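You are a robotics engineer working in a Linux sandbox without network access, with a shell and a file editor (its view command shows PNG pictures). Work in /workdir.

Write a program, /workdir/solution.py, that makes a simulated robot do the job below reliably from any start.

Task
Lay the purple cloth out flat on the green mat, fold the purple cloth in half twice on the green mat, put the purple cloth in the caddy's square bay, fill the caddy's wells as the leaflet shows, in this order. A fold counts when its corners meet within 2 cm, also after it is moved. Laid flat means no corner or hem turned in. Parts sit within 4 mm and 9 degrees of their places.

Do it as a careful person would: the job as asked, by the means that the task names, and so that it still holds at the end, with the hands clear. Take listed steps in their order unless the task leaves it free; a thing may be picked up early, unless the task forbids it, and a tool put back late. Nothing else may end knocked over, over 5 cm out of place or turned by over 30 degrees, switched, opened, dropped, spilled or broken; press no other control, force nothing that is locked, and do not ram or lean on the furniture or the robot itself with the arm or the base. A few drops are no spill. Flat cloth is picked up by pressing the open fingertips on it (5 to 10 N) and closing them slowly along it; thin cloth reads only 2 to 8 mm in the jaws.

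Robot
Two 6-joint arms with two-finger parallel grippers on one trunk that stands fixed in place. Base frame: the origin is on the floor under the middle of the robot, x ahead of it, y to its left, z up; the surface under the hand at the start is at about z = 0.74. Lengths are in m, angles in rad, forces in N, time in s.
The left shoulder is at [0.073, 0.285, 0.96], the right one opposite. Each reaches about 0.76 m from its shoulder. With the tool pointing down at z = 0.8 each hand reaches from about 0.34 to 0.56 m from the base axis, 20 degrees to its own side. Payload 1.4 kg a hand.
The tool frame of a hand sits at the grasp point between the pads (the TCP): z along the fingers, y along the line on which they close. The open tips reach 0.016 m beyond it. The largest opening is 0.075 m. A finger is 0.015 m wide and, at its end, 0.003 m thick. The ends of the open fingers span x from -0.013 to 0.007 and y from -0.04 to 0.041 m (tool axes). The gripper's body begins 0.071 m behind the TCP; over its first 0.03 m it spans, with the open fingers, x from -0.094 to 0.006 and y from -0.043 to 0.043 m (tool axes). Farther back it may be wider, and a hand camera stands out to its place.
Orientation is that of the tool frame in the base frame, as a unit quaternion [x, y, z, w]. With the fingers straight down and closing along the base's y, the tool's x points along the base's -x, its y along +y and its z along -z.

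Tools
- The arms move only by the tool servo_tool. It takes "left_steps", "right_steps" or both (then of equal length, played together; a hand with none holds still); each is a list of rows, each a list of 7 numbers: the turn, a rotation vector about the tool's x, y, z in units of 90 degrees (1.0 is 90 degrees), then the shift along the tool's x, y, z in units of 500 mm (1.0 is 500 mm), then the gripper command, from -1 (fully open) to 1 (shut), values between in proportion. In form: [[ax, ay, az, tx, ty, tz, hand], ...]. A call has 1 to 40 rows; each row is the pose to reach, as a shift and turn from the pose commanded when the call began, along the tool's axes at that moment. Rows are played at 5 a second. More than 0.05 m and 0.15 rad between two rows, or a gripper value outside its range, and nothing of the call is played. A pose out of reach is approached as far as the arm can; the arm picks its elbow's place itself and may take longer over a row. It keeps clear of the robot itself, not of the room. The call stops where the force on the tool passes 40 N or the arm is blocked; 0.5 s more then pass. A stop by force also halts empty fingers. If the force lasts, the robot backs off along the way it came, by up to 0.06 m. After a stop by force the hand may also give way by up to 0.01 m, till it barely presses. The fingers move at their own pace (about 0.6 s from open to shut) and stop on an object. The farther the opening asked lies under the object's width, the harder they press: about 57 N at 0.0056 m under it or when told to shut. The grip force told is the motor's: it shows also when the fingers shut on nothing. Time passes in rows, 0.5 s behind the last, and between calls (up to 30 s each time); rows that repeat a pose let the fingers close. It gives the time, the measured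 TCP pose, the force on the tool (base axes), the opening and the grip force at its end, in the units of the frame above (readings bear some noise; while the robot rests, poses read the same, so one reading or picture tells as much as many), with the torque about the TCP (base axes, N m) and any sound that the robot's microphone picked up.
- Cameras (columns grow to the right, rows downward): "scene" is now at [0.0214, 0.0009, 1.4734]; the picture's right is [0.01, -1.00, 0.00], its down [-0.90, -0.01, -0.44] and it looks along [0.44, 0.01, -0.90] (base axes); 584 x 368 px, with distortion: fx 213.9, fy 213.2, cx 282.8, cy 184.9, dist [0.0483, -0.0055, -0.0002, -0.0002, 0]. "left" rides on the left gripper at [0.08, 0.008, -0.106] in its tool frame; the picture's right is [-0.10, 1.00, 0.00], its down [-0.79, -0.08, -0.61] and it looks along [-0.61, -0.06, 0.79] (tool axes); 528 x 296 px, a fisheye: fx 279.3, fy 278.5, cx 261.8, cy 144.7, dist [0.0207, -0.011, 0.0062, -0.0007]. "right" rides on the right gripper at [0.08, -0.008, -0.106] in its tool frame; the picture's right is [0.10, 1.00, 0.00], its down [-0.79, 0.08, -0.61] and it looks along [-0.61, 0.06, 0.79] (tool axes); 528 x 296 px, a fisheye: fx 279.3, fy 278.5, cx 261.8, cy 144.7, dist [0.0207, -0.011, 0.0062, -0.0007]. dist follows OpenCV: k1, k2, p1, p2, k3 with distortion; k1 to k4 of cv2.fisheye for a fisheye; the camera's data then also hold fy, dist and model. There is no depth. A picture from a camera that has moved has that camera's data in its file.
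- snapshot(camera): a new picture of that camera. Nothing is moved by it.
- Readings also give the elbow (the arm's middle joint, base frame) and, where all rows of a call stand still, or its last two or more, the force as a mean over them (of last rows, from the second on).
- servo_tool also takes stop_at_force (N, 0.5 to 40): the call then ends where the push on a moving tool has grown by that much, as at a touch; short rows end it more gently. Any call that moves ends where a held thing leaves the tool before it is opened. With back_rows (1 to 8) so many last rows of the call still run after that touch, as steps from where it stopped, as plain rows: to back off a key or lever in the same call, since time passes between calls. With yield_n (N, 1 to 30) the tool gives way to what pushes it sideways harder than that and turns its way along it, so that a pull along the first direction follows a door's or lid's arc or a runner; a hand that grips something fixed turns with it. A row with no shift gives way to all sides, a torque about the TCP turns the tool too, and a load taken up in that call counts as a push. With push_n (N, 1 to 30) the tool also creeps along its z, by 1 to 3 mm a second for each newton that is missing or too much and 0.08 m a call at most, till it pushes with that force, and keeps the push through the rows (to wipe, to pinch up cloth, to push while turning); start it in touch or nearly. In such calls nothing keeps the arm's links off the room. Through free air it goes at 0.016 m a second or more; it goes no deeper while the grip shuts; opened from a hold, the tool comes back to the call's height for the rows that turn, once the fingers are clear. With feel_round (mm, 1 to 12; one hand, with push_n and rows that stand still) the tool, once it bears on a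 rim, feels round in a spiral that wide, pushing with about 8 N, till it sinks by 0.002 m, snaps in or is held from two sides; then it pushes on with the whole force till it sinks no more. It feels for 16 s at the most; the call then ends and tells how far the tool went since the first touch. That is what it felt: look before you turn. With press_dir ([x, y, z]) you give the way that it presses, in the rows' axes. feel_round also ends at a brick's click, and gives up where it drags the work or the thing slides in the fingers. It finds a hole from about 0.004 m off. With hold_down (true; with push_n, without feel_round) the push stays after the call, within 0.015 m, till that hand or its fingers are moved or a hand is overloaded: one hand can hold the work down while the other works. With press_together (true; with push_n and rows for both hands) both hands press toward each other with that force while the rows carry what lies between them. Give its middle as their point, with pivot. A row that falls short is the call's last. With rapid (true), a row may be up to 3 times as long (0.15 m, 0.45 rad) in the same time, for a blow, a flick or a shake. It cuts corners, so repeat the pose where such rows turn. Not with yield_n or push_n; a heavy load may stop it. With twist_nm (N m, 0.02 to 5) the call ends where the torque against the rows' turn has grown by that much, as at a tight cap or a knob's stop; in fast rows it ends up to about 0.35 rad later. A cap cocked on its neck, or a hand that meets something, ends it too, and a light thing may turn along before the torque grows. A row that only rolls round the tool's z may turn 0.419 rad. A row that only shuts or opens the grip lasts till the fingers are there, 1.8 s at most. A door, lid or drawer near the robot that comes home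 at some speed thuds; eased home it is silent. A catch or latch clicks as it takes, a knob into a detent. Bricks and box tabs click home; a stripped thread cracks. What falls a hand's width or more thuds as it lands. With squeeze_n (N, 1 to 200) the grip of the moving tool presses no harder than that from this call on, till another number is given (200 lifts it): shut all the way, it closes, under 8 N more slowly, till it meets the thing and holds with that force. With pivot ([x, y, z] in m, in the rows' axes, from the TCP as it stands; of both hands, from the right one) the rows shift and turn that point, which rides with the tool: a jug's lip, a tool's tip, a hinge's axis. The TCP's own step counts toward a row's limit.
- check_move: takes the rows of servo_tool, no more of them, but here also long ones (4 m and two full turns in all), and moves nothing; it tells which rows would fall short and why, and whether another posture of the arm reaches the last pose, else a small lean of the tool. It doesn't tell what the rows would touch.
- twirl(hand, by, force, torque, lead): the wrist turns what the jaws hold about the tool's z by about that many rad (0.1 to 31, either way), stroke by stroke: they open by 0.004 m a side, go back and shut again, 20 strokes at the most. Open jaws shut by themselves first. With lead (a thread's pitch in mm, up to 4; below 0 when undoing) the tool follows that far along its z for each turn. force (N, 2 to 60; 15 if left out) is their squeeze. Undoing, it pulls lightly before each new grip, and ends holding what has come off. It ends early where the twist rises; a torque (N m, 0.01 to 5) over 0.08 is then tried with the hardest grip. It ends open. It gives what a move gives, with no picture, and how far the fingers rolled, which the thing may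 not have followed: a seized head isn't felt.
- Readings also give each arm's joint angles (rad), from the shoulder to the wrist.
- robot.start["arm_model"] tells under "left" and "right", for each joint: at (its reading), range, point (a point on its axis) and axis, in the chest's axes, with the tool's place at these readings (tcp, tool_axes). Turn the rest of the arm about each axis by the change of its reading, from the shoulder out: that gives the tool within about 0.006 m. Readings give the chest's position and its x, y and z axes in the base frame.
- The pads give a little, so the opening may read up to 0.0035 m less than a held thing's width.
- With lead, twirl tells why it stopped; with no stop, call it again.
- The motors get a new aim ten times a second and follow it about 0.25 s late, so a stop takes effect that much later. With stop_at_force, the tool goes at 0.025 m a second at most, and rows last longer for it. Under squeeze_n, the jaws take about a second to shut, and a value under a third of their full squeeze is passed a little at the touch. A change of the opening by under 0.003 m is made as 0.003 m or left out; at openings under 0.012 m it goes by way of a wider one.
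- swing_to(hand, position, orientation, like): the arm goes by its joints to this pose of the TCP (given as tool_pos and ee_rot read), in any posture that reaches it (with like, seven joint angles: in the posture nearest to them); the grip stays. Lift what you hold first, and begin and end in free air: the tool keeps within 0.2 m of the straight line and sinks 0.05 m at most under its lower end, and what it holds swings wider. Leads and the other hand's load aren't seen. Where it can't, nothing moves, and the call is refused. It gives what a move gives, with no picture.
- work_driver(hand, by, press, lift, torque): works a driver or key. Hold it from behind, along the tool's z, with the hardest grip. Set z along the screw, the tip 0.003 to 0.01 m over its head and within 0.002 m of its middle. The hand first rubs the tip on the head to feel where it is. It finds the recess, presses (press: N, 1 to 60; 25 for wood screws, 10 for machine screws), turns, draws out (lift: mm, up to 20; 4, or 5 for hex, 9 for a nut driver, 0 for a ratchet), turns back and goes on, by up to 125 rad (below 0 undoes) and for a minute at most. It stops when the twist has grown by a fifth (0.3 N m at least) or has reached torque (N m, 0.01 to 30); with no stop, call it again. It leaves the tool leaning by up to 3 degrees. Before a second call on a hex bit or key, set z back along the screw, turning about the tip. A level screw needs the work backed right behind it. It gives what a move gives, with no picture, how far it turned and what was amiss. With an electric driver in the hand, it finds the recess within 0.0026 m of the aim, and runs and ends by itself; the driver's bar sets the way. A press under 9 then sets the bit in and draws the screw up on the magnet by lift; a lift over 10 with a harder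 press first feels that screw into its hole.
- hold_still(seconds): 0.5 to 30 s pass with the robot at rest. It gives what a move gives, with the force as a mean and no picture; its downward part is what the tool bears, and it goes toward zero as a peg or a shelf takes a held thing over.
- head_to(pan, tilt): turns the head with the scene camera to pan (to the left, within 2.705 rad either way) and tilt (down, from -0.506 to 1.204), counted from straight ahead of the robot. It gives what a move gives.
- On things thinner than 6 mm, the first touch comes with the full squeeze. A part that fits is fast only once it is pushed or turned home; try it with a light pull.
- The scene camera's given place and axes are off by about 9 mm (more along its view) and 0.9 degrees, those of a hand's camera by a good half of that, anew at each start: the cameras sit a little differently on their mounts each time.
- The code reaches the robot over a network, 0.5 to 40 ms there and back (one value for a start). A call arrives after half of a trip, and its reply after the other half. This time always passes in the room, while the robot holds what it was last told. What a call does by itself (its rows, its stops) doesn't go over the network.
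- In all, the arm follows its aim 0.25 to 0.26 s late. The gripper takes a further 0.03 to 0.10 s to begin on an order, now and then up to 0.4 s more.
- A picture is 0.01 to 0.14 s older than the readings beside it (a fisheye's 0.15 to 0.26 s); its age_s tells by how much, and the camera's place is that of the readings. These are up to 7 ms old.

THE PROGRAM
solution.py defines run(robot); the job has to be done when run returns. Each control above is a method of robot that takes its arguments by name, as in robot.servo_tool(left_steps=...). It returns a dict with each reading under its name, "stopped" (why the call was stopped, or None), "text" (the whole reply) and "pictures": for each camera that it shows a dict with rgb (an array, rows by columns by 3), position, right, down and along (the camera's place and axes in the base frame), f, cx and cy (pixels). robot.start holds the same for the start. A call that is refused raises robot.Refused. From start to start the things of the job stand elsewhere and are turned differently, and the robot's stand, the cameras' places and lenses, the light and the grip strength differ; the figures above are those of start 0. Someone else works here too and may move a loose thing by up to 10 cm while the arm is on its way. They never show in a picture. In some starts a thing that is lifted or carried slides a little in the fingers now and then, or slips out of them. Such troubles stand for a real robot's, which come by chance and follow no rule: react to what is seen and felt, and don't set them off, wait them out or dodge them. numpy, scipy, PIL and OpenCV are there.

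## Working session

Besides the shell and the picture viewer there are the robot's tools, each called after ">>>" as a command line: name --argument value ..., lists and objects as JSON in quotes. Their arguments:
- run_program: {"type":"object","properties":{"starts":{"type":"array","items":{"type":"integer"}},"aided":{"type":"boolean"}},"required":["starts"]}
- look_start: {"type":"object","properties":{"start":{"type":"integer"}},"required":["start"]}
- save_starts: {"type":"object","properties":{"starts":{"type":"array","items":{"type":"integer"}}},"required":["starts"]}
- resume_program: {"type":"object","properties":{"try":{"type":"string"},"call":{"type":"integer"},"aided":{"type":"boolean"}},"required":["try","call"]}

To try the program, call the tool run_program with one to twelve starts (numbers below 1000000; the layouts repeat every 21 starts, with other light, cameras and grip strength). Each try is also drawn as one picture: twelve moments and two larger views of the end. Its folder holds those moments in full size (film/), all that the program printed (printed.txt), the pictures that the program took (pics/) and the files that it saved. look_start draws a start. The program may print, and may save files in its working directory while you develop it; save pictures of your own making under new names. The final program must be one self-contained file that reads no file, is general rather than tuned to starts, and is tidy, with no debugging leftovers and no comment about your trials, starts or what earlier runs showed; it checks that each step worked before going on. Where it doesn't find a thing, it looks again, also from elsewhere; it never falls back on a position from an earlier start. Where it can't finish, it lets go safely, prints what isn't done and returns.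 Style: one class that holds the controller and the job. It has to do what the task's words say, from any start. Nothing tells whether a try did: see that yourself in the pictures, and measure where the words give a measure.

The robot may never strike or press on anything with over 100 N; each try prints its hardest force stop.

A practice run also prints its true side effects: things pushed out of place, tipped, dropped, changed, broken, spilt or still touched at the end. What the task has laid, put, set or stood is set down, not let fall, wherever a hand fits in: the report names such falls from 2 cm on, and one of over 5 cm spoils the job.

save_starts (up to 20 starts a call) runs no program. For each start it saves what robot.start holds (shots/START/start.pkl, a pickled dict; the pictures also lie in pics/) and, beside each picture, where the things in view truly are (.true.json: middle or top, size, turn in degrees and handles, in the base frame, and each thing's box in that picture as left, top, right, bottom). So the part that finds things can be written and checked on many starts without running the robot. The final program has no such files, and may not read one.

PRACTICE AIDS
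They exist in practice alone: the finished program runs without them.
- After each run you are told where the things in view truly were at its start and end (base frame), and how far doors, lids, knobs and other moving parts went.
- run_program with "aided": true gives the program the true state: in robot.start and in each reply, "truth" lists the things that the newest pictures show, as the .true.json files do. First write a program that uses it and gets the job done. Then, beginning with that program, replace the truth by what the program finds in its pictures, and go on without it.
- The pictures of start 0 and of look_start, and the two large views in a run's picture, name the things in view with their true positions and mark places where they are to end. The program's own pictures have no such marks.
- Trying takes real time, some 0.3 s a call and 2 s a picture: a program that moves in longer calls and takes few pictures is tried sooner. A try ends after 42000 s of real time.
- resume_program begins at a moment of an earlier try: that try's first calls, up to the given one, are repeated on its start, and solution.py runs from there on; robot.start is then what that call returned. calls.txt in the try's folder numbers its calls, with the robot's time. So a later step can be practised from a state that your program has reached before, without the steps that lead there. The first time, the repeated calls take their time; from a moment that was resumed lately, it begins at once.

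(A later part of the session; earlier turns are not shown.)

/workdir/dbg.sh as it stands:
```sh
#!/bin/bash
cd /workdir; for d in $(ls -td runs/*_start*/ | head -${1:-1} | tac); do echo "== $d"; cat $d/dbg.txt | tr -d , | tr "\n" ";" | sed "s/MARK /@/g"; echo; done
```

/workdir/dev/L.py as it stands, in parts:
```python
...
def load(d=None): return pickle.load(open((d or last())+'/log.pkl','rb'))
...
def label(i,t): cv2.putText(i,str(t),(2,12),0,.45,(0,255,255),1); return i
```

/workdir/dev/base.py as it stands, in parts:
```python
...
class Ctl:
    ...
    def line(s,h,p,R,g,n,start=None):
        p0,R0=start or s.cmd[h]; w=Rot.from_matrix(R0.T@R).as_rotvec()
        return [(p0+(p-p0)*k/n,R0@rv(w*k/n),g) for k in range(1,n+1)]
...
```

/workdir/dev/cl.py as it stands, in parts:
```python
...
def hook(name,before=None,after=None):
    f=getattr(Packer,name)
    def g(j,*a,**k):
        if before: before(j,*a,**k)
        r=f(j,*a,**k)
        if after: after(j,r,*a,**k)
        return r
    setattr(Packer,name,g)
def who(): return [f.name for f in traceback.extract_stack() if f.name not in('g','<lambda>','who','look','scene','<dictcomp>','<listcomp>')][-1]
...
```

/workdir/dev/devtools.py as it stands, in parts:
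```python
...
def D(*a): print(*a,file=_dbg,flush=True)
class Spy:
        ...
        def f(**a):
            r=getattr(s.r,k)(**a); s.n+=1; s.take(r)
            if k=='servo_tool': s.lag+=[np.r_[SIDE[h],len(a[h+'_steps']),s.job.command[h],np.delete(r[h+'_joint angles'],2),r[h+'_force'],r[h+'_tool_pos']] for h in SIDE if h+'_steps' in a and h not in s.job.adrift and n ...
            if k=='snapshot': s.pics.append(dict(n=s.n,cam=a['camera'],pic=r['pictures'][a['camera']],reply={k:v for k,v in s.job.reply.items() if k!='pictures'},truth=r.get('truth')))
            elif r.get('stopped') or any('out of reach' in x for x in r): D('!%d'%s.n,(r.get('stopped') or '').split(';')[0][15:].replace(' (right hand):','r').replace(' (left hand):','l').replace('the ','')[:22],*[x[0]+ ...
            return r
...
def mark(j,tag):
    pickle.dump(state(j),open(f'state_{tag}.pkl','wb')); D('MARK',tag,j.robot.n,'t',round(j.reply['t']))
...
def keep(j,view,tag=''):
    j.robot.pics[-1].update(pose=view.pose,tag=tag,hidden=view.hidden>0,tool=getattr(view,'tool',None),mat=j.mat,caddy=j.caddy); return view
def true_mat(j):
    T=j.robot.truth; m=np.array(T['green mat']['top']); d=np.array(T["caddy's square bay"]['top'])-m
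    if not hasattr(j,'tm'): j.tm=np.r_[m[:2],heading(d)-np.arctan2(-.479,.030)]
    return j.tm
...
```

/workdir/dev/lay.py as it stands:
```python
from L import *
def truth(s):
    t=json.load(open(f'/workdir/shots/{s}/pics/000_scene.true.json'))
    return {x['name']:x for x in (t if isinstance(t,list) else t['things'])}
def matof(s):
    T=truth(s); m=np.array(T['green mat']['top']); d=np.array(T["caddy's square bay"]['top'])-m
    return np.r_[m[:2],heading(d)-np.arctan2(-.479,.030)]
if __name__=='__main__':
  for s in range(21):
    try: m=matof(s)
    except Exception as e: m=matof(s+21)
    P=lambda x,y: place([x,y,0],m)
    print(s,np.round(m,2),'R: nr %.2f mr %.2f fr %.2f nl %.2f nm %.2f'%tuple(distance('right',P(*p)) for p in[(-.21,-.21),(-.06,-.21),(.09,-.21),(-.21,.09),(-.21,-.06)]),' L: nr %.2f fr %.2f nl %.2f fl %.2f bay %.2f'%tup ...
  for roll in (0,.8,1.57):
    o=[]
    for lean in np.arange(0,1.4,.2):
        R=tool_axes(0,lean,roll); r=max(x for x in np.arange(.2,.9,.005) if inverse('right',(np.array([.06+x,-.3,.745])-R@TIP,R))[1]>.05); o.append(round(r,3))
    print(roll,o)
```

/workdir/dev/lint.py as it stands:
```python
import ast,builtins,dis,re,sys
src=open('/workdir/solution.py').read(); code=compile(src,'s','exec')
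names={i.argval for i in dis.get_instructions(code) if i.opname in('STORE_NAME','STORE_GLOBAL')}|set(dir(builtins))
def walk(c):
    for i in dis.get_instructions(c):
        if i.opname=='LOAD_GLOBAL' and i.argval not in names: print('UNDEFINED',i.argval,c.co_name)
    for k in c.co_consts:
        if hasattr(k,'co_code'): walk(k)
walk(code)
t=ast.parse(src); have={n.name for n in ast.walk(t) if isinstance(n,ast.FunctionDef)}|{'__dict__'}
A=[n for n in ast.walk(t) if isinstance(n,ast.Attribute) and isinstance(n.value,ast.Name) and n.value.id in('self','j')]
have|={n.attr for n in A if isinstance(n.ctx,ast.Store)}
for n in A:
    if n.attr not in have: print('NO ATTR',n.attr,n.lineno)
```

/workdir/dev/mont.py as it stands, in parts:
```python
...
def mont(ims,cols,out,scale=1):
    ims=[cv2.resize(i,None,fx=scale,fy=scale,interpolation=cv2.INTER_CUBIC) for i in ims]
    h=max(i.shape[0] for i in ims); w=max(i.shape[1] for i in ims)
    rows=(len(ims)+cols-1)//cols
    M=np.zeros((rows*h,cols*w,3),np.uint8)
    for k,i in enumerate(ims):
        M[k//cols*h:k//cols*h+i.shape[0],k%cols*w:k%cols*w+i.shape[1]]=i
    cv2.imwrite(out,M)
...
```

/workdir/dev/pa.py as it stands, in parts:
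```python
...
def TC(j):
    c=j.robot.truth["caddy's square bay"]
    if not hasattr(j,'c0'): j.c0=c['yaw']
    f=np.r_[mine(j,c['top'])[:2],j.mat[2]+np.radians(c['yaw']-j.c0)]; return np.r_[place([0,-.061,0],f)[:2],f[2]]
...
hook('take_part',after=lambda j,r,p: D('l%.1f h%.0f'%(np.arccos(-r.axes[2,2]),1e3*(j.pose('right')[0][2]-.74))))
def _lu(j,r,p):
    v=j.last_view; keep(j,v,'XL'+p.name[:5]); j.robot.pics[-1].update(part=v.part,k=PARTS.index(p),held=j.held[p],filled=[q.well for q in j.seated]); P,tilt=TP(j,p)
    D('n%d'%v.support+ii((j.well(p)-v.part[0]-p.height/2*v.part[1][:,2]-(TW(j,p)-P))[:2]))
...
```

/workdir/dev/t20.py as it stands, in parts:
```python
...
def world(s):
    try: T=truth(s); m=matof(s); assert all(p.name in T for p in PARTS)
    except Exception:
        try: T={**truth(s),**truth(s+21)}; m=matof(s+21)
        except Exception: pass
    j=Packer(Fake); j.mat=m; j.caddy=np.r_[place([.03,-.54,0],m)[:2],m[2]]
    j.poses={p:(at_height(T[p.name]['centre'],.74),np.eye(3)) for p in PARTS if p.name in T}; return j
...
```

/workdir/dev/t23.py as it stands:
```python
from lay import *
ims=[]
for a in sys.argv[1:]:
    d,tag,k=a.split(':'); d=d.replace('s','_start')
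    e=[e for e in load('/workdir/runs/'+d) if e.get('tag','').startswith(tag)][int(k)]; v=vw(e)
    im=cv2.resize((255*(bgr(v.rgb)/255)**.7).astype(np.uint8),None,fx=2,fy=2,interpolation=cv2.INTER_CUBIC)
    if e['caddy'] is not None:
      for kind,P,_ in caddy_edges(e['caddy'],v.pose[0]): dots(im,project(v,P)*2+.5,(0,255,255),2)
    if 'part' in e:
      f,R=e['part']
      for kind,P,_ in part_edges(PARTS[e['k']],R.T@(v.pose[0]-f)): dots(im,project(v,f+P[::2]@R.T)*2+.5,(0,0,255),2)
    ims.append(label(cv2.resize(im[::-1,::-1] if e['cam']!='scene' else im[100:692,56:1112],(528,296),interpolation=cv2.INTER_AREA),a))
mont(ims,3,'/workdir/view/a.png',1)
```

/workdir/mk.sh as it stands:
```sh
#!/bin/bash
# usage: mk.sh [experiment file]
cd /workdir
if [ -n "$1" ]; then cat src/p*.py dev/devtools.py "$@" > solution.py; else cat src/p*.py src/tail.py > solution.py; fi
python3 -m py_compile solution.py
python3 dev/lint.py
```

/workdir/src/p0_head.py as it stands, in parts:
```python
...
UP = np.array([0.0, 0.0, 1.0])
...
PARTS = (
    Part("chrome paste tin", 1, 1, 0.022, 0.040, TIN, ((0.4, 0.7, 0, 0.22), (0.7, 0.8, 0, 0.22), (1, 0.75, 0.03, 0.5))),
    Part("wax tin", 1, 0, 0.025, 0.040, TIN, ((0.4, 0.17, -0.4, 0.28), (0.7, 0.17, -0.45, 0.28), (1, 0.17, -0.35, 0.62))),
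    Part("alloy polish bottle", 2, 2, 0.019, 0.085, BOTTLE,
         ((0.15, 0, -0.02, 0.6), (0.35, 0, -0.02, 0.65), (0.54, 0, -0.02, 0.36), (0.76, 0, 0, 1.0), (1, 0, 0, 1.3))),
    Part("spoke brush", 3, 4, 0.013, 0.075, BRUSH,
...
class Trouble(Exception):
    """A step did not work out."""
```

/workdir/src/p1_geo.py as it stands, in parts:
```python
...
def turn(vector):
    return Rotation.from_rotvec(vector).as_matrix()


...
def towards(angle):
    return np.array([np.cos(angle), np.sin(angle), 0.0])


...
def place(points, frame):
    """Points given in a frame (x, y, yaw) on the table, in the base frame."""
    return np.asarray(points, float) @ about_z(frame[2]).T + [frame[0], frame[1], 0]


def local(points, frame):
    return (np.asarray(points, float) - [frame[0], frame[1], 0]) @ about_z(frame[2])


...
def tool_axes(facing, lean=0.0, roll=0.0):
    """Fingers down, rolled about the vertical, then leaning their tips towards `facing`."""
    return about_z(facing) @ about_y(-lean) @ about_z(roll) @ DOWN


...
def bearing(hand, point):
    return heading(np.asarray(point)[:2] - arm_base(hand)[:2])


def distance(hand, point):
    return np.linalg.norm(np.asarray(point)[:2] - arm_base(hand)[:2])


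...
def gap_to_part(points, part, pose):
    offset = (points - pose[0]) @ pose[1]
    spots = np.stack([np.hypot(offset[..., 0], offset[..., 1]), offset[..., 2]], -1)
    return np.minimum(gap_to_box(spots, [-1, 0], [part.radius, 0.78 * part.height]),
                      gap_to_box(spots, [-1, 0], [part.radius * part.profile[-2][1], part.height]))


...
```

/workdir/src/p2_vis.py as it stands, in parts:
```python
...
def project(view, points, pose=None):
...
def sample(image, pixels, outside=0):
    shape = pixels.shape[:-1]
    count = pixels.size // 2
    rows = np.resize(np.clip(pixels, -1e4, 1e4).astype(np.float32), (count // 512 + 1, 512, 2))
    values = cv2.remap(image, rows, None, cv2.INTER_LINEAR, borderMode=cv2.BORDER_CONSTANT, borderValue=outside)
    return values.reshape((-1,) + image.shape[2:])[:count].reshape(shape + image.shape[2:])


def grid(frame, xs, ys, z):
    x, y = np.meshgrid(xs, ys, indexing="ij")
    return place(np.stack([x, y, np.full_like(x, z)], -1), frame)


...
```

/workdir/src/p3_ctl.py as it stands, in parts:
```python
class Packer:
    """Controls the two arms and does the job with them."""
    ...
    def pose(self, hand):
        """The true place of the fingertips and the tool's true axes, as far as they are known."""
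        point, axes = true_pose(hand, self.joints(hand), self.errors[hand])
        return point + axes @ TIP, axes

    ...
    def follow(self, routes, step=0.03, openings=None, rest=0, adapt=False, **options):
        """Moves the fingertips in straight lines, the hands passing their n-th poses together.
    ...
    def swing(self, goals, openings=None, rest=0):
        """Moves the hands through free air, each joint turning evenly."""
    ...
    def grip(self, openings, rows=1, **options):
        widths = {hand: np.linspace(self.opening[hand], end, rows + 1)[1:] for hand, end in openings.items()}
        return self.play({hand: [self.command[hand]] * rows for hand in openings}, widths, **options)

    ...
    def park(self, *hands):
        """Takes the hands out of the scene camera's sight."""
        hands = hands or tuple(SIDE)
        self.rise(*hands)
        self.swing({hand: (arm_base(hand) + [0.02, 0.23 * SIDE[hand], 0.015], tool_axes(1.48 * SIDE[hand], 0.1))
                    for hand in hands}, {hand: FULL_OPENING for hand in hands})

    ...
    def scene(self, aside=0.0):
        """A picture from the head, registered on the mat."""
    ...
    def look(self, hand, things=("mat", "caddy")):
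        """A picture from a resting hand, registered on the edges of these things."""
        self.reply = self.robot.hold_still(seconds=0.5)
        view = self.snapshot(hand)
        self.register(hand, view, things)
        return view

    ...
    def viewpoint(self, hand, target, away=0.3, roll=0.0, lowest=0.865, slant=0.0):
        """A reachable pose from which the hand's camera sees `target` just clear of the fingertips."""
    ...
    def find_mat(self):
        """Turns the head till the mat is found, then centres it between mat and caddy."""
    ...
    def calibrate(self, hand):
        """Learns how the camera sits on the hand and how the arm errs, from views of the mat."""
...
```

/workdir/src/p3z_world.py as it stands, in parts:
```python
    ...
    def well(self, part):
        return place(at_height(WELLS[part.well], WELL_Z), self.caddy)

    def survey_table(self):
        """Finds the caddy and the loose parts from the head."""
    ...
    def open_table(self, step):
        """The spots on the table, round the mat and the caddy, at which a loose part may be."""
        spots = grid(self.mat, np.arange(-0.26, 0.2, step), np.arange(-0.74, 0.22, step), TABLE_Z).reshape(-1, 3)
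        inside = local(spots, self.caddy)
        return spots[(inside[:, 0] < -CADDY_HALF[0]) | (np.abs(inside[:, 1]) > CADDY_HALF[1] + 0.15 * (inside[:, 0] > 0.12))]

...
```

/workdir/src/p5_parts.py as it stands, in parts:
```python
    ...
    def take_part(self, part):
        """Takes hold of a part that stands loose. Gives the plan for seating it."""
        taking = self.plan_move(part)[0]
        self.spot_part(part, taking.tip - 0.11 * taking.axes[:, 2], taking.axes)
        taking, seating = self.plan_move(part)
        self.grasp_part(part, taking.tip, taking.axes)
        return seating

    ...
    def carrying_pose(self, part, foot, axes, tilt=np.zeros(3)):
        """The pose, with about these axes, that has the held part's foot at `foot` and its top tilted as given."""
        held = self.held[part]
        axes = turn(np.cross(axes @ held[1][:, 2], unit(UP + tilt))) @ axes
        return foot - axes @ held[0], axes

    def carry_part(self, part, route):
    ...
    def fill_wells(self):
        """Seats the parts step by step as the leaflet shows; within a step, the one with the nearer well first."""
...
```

>>> run_program --starts '[19,9]' --aided true

```text
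start 19: the program ran to its end; ended at 78 s after 50 calls; force stops 0; side effects: none; picture: runs/070_start19/film.png
truly, at the start (base frame, m): purple cloth middle [0.477, 0.059, 0.749], its own corners [[0.584, 0.065, 0.762], [0.306, -0.009, 0.766], [0.357, 0.016, 0.748], [0.594, 0.184, 0.743]], 43% lying open; green mat top [0.352, 0.326, 0.741], turned -55.0 degrees; caddy's square bay top [0.651, -0.049, 0.745], turned -55.0 degrees; wax tin middle [0.549, -0.165, 0.76], turned -64.0 degrees; chrome paste tin middle [0.569, -0.356, 0.76], turned 127.0 degrees; alloy polish bottle middle [0.506, -0.255, 0.782], turned -2.0 degrees; touch-up paint bottle middle [0.423, -0.13, 0.77], turned 67.0 degrees; visor spray bottle middle [0.578, -0.227, 0.785], turned 84.0 degrees; saddle soap bottle middle [0.474, -0.201, 0.78], turned 53.0 degrees; spoke brush middle [0.474, -0.079, 0.777], turned 132.0 degrees
truly, at the end (base frame, m):

start 9: the program ran to its end; ended at 77 s after 50 calls; force stops 0; side effects: pk wax tin on the floor; picture: runs/070_start9/film.png
truly, at the start (base frame, m): purple cloth middle [0.444, 0.077, 0.749], its own corners [[0.552, 0.077, 0.762], [0.27, 0.02, 0.766], [0.322, 0.042, 0.748], [0.568, 0.195, 0.743]], 43% lying open; green mat top [0.335, 0.351, 0.741], turned -58.0 degrees; caddy's square bay top [0.612, -0.041, 0.745], turned -58.0 degrees; wax tin middle [0.456, -0.142, 0.76], turned 160.0 degrees; chrome paste tin middle [0.543, -0.28, 0.76], turned -63.0 degrees; alloy polish bottle middle [0.486, -0.214, 0.782], turned 154.0 degrees; touch-up paint bottle middle [0.546, -0.206, 0.77], turned -146.0 degrees; visor spray bottle middle [0.487, -0.337, 0.785], turned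 -43.0 degrees; saddle soap bottle middle [0.374, -0.101, 0.78], turned -163.0 degrees; spoke brush middle [0.415, -0.217, 0.777], turned 168.0 degrees
truly, at the end (base frame, m):
```

```bash
cd /workdir && ./dbg.sh 2 | sed 's/;#/\n#/g'
```

```text
== runs/070_start9/
cad (0 -1 4);(-2 2 3);@cal 27 t 40;
#wax t q10;l0.5 h25;EXC TypeError('_lu() takes 3 positional arguments but 4 were given') ['experiment:1862' 'fill_wells:1737' 'seat_part:1703'];@end 43 t 65;
== runs/070_start19/
cad (-2 0 6);(-2 1 5);@cal 26 t 40;
#wax t q32;l0.7 h24;EXC TypeError('_lu() takes 3 positional arguments but 4 were given') ['experiment:1862' 'fill_wells:1737' 'seat_part:1703'];@end 43 t 66;
```

```bash
cd /workdir && sed -i 's/def _lu(j,r,p):/def _lu(j,r,p,g):/' dev/pa.py && cat > dev/e40.py <<'E'
hook('follow',after=lambda j,r,*a,**k: who()=='slide_caddy' and len(a)>1 and D('F',np.round(j.reply['right_force'])))
def experiment(j):
    j.park(); j.find_mat(); true_mat(j); TC(j); j.calibrate('right'); j.survey_table(); mark(j,'cal')
    if distance('right',j.well(PARTS[5]))<.65:
        drops=set(PARTS[2:]); seat=Packer.seat_part
        def sp(j,p,s):
            if p in drops:
                drops.remove(p); tip,axes=j.pose('right'); j.follow({'right':[(tip+.07*UP,turn(.15*towards(np.random.uniform(0,6.3)))@axes)]},adapt=True); j.grip({'right':.06}); j.held={}; j.ruled_out.append((p,tip)); raise Trouble('DROP')
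            seat(j,p,s)
        Packer.seat_part=sp
    j.fill_wells(); j.park(); j.scene()
E
./mk.sh dev/cl.py dev/pa.py dev/e40.py
```

```text
(no output)
```

>>> run_program --starts '[19,9,1,8]' --aided true

```text
start 19: the program ran to its end; ended at 174 s after 124 calls; force stops 0; side effects: none; picture: runs/071_start19/film.png
truly, at the start (base frame, m): purple cloth middle [0.477, 0.059, 0.749], its own corners [[0.584, 0.065, 0.762], [0.306, -0.009, 0.766], [0.357, 0.016, 0.748], [0.594, 0.184, 0.743]], 43% lying open; green mat top [0.352, 0.326, 0.741], turned -55.0 degrees; caddy's square bay top [0.651, -0.049, 0.745], turned -55.0 degrees; wax tin middle [0.549, -0.165, 0.76], turned -64.0 degrees; chrome paste tin middle [0.569, -0.356, 0.76], turned 127.0 degrees; alloy polish bottle middle [0.506, -0.255, 0.782], turned -2.0 degrees; touch-up paint bottle middle [0.423, -0.13, 0.77], turned 67.0 degrees; visor spray bottle middle [0.578, -0.227, 0.785], turned 84.0 degrees; saddle soap bottle middle [0.474, -0.201, 0.78], turned 53.0 degrees; spoke brush middle [0.474, -0.079, 0.777], turned 132.0 degrees
truly, at the end (base frame, m):

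start 9: the program ran to its end; ended at 1231 s after 700 calls; force stops 0; side effects: none; picture: runs/071_start9/film.png
truly, at the start (base frame, m): purple cloth middle [0.444, 0.077, 0.749], its own corners [[0.552, 0.077, 0.762], [0.27, 0.02, 0.766], [0.322, 0.042, 0.748], [0.568, 0.195, 0.743]], 43% lying open; green mat top [0.335, 0.351, 0.741], turned -58.0 degrees; caddy's square bay top [0.612, -0.041, 0.745], turned -58.0 degrees; wax tin middle [0.456, -0.142, 0.76], turned 160.0 degrees; chrome paste tin middle [0.543, -0.28, 0.76], turned -63.0 degrees; alloy polish bottle middle [0.486, -0.214, 0.782], turned 154.0 degrees; touch-up paint bottle middle [0.546, -0.206, 0.77], turned -146.0 degrees; visor spray bottle middle [0.487, -0.337, 0.785], turned -43.0 degrees; saddle soap bottle middle [0.374, -0.101, 0.78], turned -163.0 degrees; spoke brush middle [0.415, -0.217, 0.777], turned 168.0 degrees
truly, at the end (base frame, m):

start 1: the program ran to its end; ended at 326 s after 228 calls; force stops 0; side effects: pk alloy polish bottle on the floor; picture: runs/071_start1/film.png
truly, at the start (base frame, m): purple cloth middle [0.424, -0.207, 0.749], its own corners [[0.522, -0.254, 0.762], [0.242, -0.185, 0.766], [0.299, -0.187, 0.748], [0.587, -0.154, 0.743]], 43% lying open; green mat top [0.443, 0.087, 0.741], turned -84.0 degrees; caddy's square bay top [0.526, -0.386, 0.745], turned -84.0 degrees; wax tin middle [0.265, -0.42, 0.76], turned 27.0 degrees; chrome paste tin middle [0.364, -0.424, 0.76], turned 151.0 degrees; alloy polish bottle middle [0.278, -0.541, 0.782], turned 158.0 degrees; touch-up paint bottle middle [0.348, -0.5, 0.77], turned -160.0 degrees; visor spray bottle middle [0.312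, -0.651, 0.785], turned 33.0 degrees; saddle soap bottle middle [0.374, -0.335, 0.78], turned 28.0 degrees; spoke brush middle [0.405, -0.608, 0.777], turned 71.0 degrees
truly, at the end (base frame, m):

start 8: the program ran to its end; ended at 460 s after 315 calls; force stops 0; side effects: none; picture: runs/071_start8/film.png
truly, at the start (base frame, m): purple cloth middle [0.429, 0.107, 0.749], its own corners [[0.517, 0.046, 0.762], [0.253, 0.159, 0.766], [0.308, 0.148, 0.748], [0.598, 0.133, 0.743]], 43% lying open; green mat top [0.495, 0.394, 0.741], turned -93.0 degrees; caddy's square bay top [0.5, -0.085, 0.745], turned -93.0 degrees; wax tin middle [0.306, -0.125, 0.76], turned 164.0 degrees; chrome paste tin middle [0.352, -0.001, 0.76], turned 111.0 degrees; alloy polish bottle middle [0.244, -0.031, 0.782], turned 36.0 degrees; touch-up paint bottle middle [0.243, -0.194, 0.77], turned -21.0 degrees; visor spray bottle middle [0.348, -0.193, 0.785], turned 21.0 degrees; saddle soap bottle middle [0.261, -0.256, 0.78], turned -136.0 degrees; spoke brush middle [0.338, -0.313, 0.777], turned -81.0 degrees; caddy middle [0.496, -0.146, 0.755], turned -93.0 degrees
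truly, at the end (base frame, m):
```

```bash
cd /workdir && ./dbg.sh 4 | sed 's/;#/\n#/g'
```

```text
== runs/071_start19/
cad (-2 0 5);(-2 1 4);@cal 27 t 40;
#wax t q33;l0.7 h26;n54(1 -0);8;3;-1;c33/47 OK;
#slide (-36);F [ 8.  4. -3.];cad (-2 0 1);(-2 0 -1);CADDY (-15 1) 2deg;
#chrom q17;l0.9 h25;n35(-2 -1);12;1;0;c27/54 OK;the hand has no way to move the alloy polish bottle;the hand has no way to move the alloy polish bottle;the hand has no way to move the alloy polish bottle;the hand has no way to move the alloy polish bottle;the hand has no way to move the alloy polish bottle;the hand has no way to move the alloy polish bottle;the hand has no way to move the alloy polish bottle;the hand has no way to move the alloy polish bottle;the hand has no way to move the alloy polish bottle;EXC Trouble('the alloy polish bottle could not be put into its well') ['experiment:1870' 'fill_wells:1743'];@end 118 t 167;
== runs/071_start1/
cad (-1 1 6);(-1 2 -0);@cal 26 t 35;
#wax t q21;l0.2 h26;!40 6r held thing left too;the wax tin slipped out of the fingers;MOVED wax t (-11 4) 0;
#chrom q18;l0.2 h24;!57 6r held thing left too;the chrome paste tin slipped out of the fingers;MOVED chrom (3 -13) 0;
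#wax t q13;l0.1 h24;n52(0 -0);12;6;1;c34/39 OK;
#chrom q20;l0.2 h24;!102 6r held thing left too;the chrome paste tin slipped out of the fingers;MOVED chrom (-12 3) 0;
#chrom q20;l0.2 h26;n63(-0 1);12;5;-0;c30/38 OK;
#alloy q25;l0.5 h43;DROP;MOVED alloy (-106 -10) 0;WRONG alloy (221 -1) L;
#alloy q43;the fingers missed the alloy polish bottle;WRONG alloy (221 -1) L;
#alloy q44;WRONG alloy (68 394) L;MOVED spoke (18 320) 90;WRONG spoke (27 4) U;
#alloy q42;the fingers missed the alloy polish bottle;WRONG alloy (57 421) L;WRONG spoke (23 4) U;
#alloy q44;the fingers missed the alloy polish bottle;WRONG alloy (37 592) L;WRONG spoke (19 4) U;
#alloy q42;the hand has no way to stand the alloy polish bottle up;EXC Trouble('the alloy polish bottle could not be put into its well') ['experiment:1870' 'fill_wells:1743'];@end 221 t 314;
== runs/071_start8/
cad (-0 -3 5);(-1 -1 5);@cal 26 t 40;
#wax t q14;l0.2 h24;n79(-0 -1);16;17F13;17F9;n80(-1 -0);10;4;-2;c35/42 OK;
#chrom q19;l0.2 h23;n63(0 -1);10;4;1;c31/40 OK;
#alloy q34;l0.0 h24;DROP;MOVED alloy (69 -12) 90;WRONG alloy (-37 4) U;
#alloy q38;the fingers missed the alloy polish bottle;MOVED alloy (18 2) 90;WRONG alloy (-35 5) U;
#alloy q40;the fingers missed the alloy polish bottle;MOVED alloy (19 3) 90;WRONG alloy (-37 9) U;
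#alloy q40;the fingers missed the alloy polish bottle;MOVED alloy (19 17) 90;WRONG alloy (-35 7) U;CADDY (4 -1) -1deg;
#alloy q36;the fingers missed the alloy polish bottle;MOVED alloy (5 37) 90;WRONG alloy (-31 -11) U;CADDY (3 1) -1deg;
#alloy q29;l0.2 h26;n31(21 1);18;18;n21(20 2);16;16;15;n19(19 1);18;16;16;n13(16 -0);17;16F8;16;n31(23 2);20;20;n11(12 -0);19;19;the alloy polish bottle did not go into its well;WRONG alloy (-31 -14) U;
#alloy q30;the fingers missed the alloy polish bottle;MOVED alloy (-1 6) 90;WRONG alloy (-30 -12) U;
#alloy q27;l0.2 h27;n29(20 2);20;20;n23(21 -2);19;19;n24(20 1);18;16;!300 10r held thing left to;22;the alloy polish bottle slipped out of the fingers;MOVED alloy (204 -238) 66;WRONG alloy (-347 -96) L;
#alloy q38;the hand has no way to stand the alloy polish bottle up;EXC Trouble('the alloy polish bottle could not be put into its well') ['experiment:1870' 'fill_wells:1743'];@end 308 t 451;
== runs/071_start9/
cad (-0 -1 5);(-3 1 4);@cal 27 t 40;
#wax t q10;l0.5 h25;n92(0 0);9;3;-1;c30/37 OK;
#chrom q37;l0.7 h23;n82(-1 0);11;6;0;c23/47 OK;
#slide (-20);F [ 8.  3. -3.];
#slide (-20);F [ 8.  4. -2.];
#slide (-20);F [ 9.  3. -2.];CADDY (-2 -1) 1deg;
#slide (-20);F [ 6.  3. -2.];
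#slide (-20);F [ 9.  4. -4.];
#slide (-20);F [ 5.  3. -1.];
#slide (-20);F [ 7.  4. -1.];
#slide (-20);F [ 5.  2. -2.];
#slide (-20);F [ 6.  3. -2.];CADDY (1 0) 1deg;
#slide (-20);F [ 6.  3. -2.];
#slide (-20);F [ 6.  2. -2.];
#slide (-20);F [ 6.  2. -2.];
#slide (-20);F [ 6.  3. -1.];
#slide (-20);F [ 6.  4. -1.];
#slide (-20);F [ 6.  4. -2.];
#slide (-20);F [ 9.  5. -2.];
#slide (-20);F [ 5.  3. -3.];
#slide (-20);F [ 6.  3. -1.];
#slide (-20);F [ 6.  3. -1.];
#slide (-20);F [ 8.  4. -4.];
#slide (-20);F [ 8.  2. -1.];
#slide (-20);F [ 8.  4. -3.];
#slide (-20);F [ 6.  4. -2.];cad (1 -1 14);(-1 1 11);
#alloy q25;l0.9 h44;n41(-5 0);21;15;11;4;3;c34/45 OK;
#touch q24;l0.5 h25;n66(-0 0);15;7;-2;c32/60 OK;
#spoke q7;l0.7 h38;n56(3 1);11;6;1;c26/47 OK;
#visor q22;l0.9 h48;n35(-4 -0);17;16;9;4;c28/48 OK;
#slide (-63);F [ 5.  1. -2.];
#slide (-63);the caddy is not where it was seen;the hand has no way to move the saddle soap bottle;
#slide (-63);F [ 3.  1. -0.];
#slide (-63);F [ 2.  1. -0.];
#slide (-63);F [ 2.  1. -0.];
#slide (-63);the caddy is not where it was seen;the hand has no way to move the saddle soap bottle;
#slide (-63);the caddy is not where it was seen;the hand has no way to move the saddle soap bottle;
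#slide (-63);F [ 4.  1. -1.];
#slide (-63);F [ 3.  2. -2.];
#slide (-63);the caddy is not where it was seen;the hand has no way to move the saddle soap bottle;
#slide (-63);F [ 4.  2. -1.];
#slide (-63);F [ 3.  1. -1.];
#slide (-63);F [ 2.  1. -1.];
#slide (-63);F [ 3.  1. -0.];
#slide (-63);F [ 3.  2. -1.];
#slide (-63);F [ 3.  1. -1.];
#slide (-63);the caddy is not where it was seen;EXC Trouble('the saddle soap bottle could not be put into its well') ['experiment:1870' 'fill_wells:1743'];@end 693 t 1219;
```

```bash
cd /workdir && cat > dev/e41.py <<'E'
def experiment(j):
    j.park(); j.find_mat(); true_mat(j); TC(j); j.calibrate('right'); j.survey_table(); h='right'; rng=np.random.default_rng(int(1e4*j.mat[0]))
    for k,i in enumerate(rng.permutation([1,2,3,4,5,6] if rng.random()<.5 else [0,2,3,4,5,6])):
        p=PARTS[i]
        try:
            j.take_part(p); tip,axes=j.pose(h); j.carry_part(p,[(tip+.1*UP,axes)]); f=j.poses[p][0]
            S=[s for s in j.open_table(.02) if -.19<local(s,j.mat)[0] and local(s,j.mat)[1]>-.66 and .27<distance(h,s)<.47 and s[0]>.3 and abs(local(s,j.mat)[1]+.3)>.1]
            s=max(S,key=lambda s:min(gap_to_part(s,q,P) for q,P in j.poses.items() if q is not p)+.02*rng.random())
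            j.carry_part(p,[j.carrying_pose(p,s+z*UP,tool_axes(bearing(h,s),.2),t*towards(rng.uniform(0,6.3))) for z,t in((.11,0),(.04,.6 if i>1 else 1.2))]); j.grip({h:.07}); j.held={}; j.poses[p]=s,np.eye(3)
        except Trouble as e: D(e)
        if k%2:
            j.park(); keep(j,j.scene(),'XF%d'%k); c=place([-.16,-.5,.74],j.mat)
            for r in(.9,-.9):
                j.swing({h:j.viewpoint(h,c,.3,r,.885,.6)}); keep(j,j.look(h),'XF%d'%k)
E
./mk.sh dev/cl.py dev/pa.py dev/e41.py
```

```text
(no output)
```

>>> run_program --starts '[0,12,18,3]' --aided true

```text
start 0: the program ran to its end; ended at 191 s after 126 calls; force stops 0; side effects: none; picture: runs/072_start0/film.png
truly, at the start (base frame, m): purple cloth middle [0.394, -0.103, 0.749], its own corners [[0.497, -0.137, 0.762], [0.211, -0.103, 0.766], [0.267, -0.099, 0.748], [0.549, -0.03, 0.743]], 43% lying open; green mat top [0.376, 0.191, 0.741], turned -77.0 degrees; caddy's square bay top [0.517, -0.268, 0.745], turned -77.0 degrees; wax tin middle [0.316, -0.39, 0.76], turned 96.0 degrees; chrome paste tin middle [0.383, -0.455, 0.76], turned -109.0 degrees; alloy polish bottle middle [0.378, -0.337, 0.782], turned -143.0 degrees; touch-up paint bottle middle [0.245, -0.412, 0.77], turned -130.0 degrees; visor spray bottle middle [0.303, -0.475, 0.785], turned 6.0 degrees; saddle soap bottle middle [0.279, -0.329, 0.78], turned 141.0 degrees; spoke brush middle [0.241, -0.201, 0.777], turned -31.0 degrees; caddy middle [0.531, -0.327, 0.755], turned -77.0 degrees
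truly, at the end (base frame, m):

start 12: the program ran to its end; ended at 209 s after 147 calls; force stops 0; side effects: none; picture: runs/072_start12/film.png
truly, at the start (base frame, m): purple cloth middle [0.425, -0.22, 0.749], its own corners [[0.515, -0.279, 0.762], [0.247, -0.174, 0.766], [0.303, -0.184, 0.748], [0.593, -0.188, 0.743]], 43% lying open; green mat top [0.481, 0.069, 0.741], turned -91.0 degrees; caddy's square bay top [0.502, -0.41, 0.745], turned -91.0 degrees; wax tin middle [0.354, -0.432, 0.76], turned -89.0 degrees; chrome paste tin middle [0.328, -0.62, 0.76], turned 100.0 degrees; alloy polish bottle middle [0.352, -0.337, 0.782], turned -26.0 degrees; touch-up paint bottle middle [0.353, -0.501, 0.77], turned -58.0 degrees; visor spray bottle middle [0.258, -0.597, 0.785], turned 107.0 degrees; saddle soap bottle middle [0.259, -0.447, 0.78], turned 88.0 degrees; spoke brush middle [0.245, -0.385, 0.777], turned -16.0 degrees; caddy middle [0.501, -0.471, 0.755], turned -91.0 degrees
truly, at the end (base frame, m):

start 18: the program ran to its end; ended at 206 s after 144 calls; force stops 0; side effects: none; picture: runs/072_start18/film.png
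truly, at the start (base frame, m): purple cloth middle [0.41, -0.176, 0.749], its own corners [[0.506, -0.225, 0.762], [0.229, -0.147, 0.766], [0.286, -0.151, 0.748], [0.575, -0.128, 0.743]], 43% lying open; green mat top [0.439, 0.117, 0.741], turned -85.0 degrees; caddy's square bay top [0.506, -0.357, 0.745], turned -85.0 degrees; wax tin middle [0.338, -0.324, 0.76], turned -78.0 degrees; chrome paste tin middle [0.366, -0.425, 0.76], turned -81.0 degrees; alloy polish bottle middle [0.303, -0.437, 0.782], turned -162.0 degrees; touch-up paint bottle middle [0.307, -0.499, 0.77], turned 20.0 degrees; visor spray bottle middle [0.368, -0.494, 0.785], turned -38.0 degrees; saddle soap bottle middle [0.232, -0.352, 0.78], turned 24.0 degrees; spoke brush middle [0.323, -0.565, 0.777], turned 166.0 degrees; caddy middle [0.511, -0.418, 0.755], turned -85.0 degrees
truly, at the end (base frame, m):

start 3: the program ran to its end; ended at 200 s after 146 calls; force stops 0; side effects: none; picture: runs/072_start3/film.png
truly, at the start (base frame, m): purple cloth middle [0.547, 0.027, 0.749], its own corners [[0.631, -0.041, 0.762], [0.375, 0.091, 0.766], [0.43, 0.075, 0.748], [0.718, 0.041, 0.743]], 43% lying open; green mat top [0.633, 0.309, 0.741], turned -97.0 degrees; caddy's square bay top [0.605, -0.17, 0.745], turned -97.0 degrees; wax tin middle [0.457, -0.186, 0.76], turned -97.0 degrees; chrome paste tin middle [0.376, -0.358, 0.76], turned -109.0 degrees; alloy polish bottle middle [0.419, -0.284, 0.782], turned -168.0 degrees; touch-up paint bottle middle [0.451, -0.083, 0.77], turned -45.0 degrees; visor spray bottle middle [0.367, -0.117, 0.785], turned 2.0 degrees; saddle soap bottle middle [0.354, -0.186, 0.78], turned 33.0 degrees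; spoke brush middle [0.329, -0.271, 0.777], turned 82.0 degrees; caddy middle [0.598, -0.231, 0.755], turned -97.0 degrees
truly, at the end (base frame, m):
```

```bash
cd /workdir && ./dbg.sh 4 | cut -c1-420; cd dev; python3 t23.py 072s0:XF5:0 072s0:XF5:1 072s0:XF5:2 072s12:XF5:0 072s12:XF5:1 072s12:XF5:2 072s3:XF5:0 072s3:XF5:1 072s3:XF5:2
```

```text
== runs/072_start0/
cad (-1 0 5);(-1 2 1);WRONG touch (-150 745) U;;#wax t q19;l0.2 h24;;#saddl q19;l0.5 h40;;#alloy q14;l0.4 h23;;#spoke q26;l0.2 h23;the hand has no way to move the touch-up paint bottle;;#visor q20;l0.3 h25;@end 120 t 183;
== runs/072_start12/
cad (-1 0 4);(0 1 -1);;#saddl q24;l0.5 h37;!38 24r held thing left to;the saddle soap bottle slipped out of the fingers;;#touch q21;l0.2 h23;;#alloy q17;l0.4 h24;;#spoke q19;l0.2 h22;;#visor q19;l0.3 h24;!114 4r held thing left too;the visor spray bottle slipped out of the fingers;;#chrom q23;l0.2 h29;@end 140 t 201;
== runs/072_start3/
cad (-1 -0 3);(-2 1 4);;#visor q15;l0.3 h24;;#chrom q15;l0.3 h24;;#touch q19;l0.2 h23;;#saddl q19;l0.5 h25;;#alloy q11;l0.5 h41;;#spoke q13;l0.2 h22;@end 140 t 192;
== runs/072_start18/
cad (-1 1 5);(-1 0 2);;#alloy q26;l0.3 h39;;#chrom q19;l0.2 h23;;#touch q22;l0.2 h23;;#saddl q23;l0.5 h37;;#spoke q18;l0.2 h23;;#visor q16;l0.3 h24;@end 138 t 199;
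```

View /workdir/view/a.png

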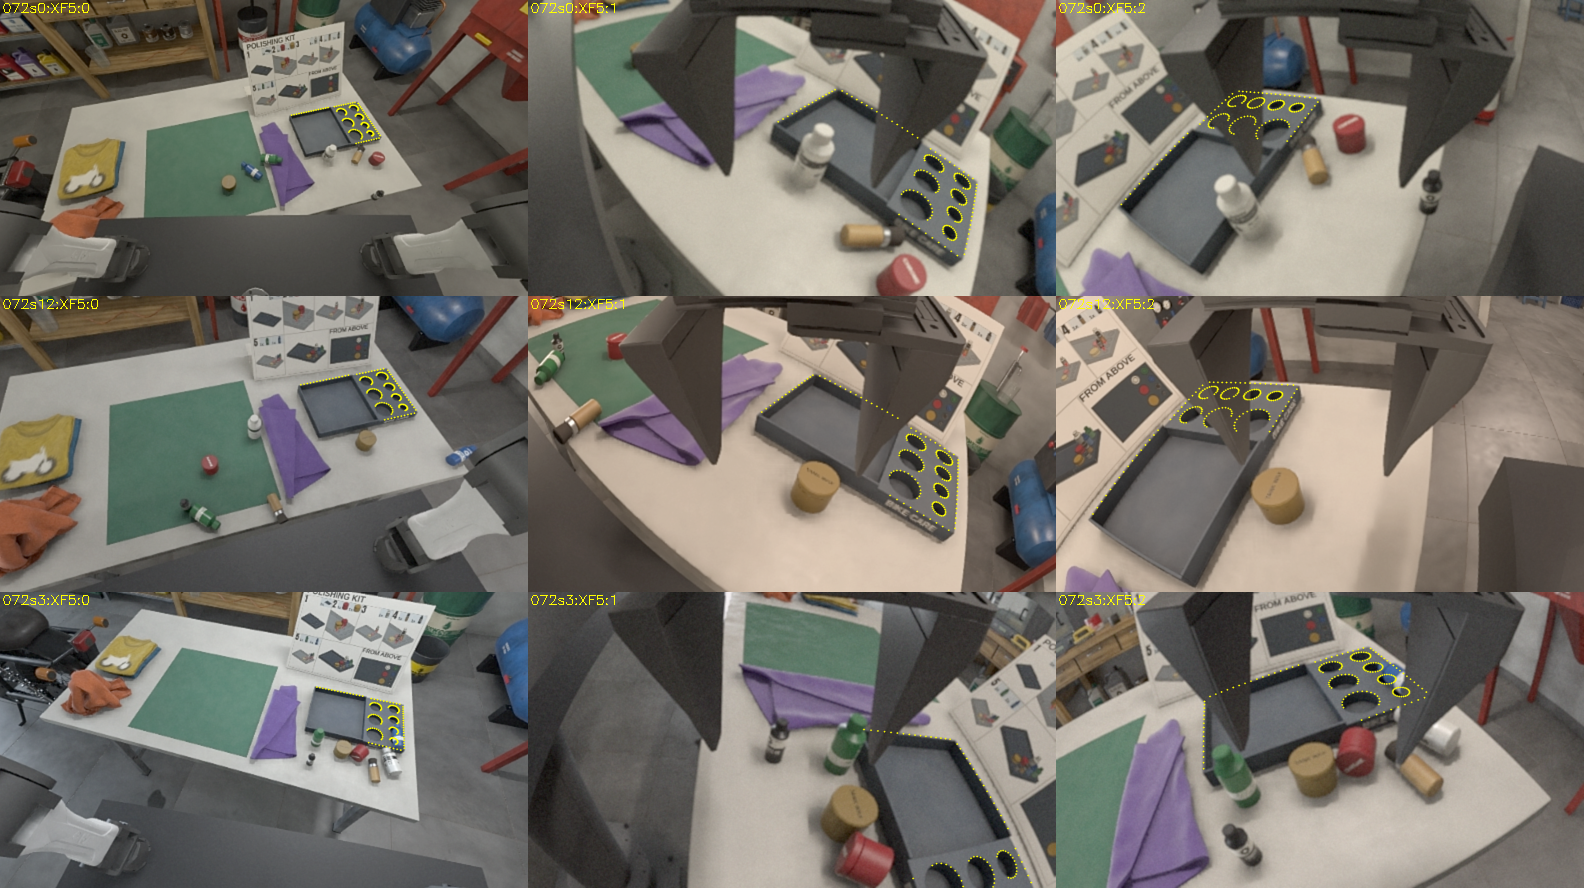

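```bash
cd /workdir/dev && cat > t34.py <<'E'
from t20 import *
for s in range(21):
    j=world(s); P=np.array([local(f[0],j.mat) for f in j.poses.values()]); B=np.array([f[0] for f in j.poses.values()])
    print(s,'x %.3f y %.3f..%.3f bx %.2f'%(P[:,0].min(),P[:,1].min(),P[:,1].max(),B[:,0].min()),end=' | ')
ims=[]
for d in('072_start0','072_start3','072_start12','072_start18','069_start4','071_start1'):
    e=[e for e in load('/workdir/runs/'+d) if e.get('tag','')=='XS'][0]; v=vw(e)
    im=bgr(sample(v.rgb,project(v,grid(e['mat'],np.arange(.1,-.45,-.002),np.arange(.0,-.85,-.002),.74)))); cv2.line(im,(0,180),(420,180),(0,255,255)); ims.append(label(im,d))
mont(ims,3,'/workdir/view/a.png',1)
E
python3 t34.py
```

```text
0 x -0.268 y -0.631..-0.350 bx 0.24 | 1 x -0.234 y -0.719..-0.412 bx 0.27 | 2 x -0.244 y -0.690..-0.380 bx 0.31 | 3 x -0.232 y -0.693..-0.411 bx 0.33 | 4 x -0.251 y -0.717..-0.426 bx 0.20 | 5 x -0.237 y -0.711..-0.366 bx 0.33 | 6 x -0.229 y -0.725..-0.394 bx 0.22 | 7 x -0.233 y -0.704..-0.409 bx 0.32 | 8 x -0.229 y -0.714..-0.402 bx 0.24 | 9 x -0.232 y -0.665..-0.405 bx 0.37 | 10 x -0.215 y -0.693..-0.412 bx 0.31 | 11 x -0.201 y -0.707..-0.408 bx 0.40 | 12 x -0.227 y -0.692..-0.408 bx 0.24 | 13 x -0.248 y -0.675..-0.403 bx 0.33 | 14 x -0.233 y -0.693..-0.357 bx 0.33 | 15 x -0.220 y -0.700..-0.437 bx 0.31 | 16 x -0.230 y -0.705..-0.313 bx 0.32 | 17 x -0.217 y -0.696..-0.440 bx 0.30 | 18 x -0.243 y -0.671..-0.432 bx 0.23 | 19 x -0.213 y -0.683..-0.402 bx 0.42 | 20 x -0.228 y -0.689..-0.379 bx 0.36 | 
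```

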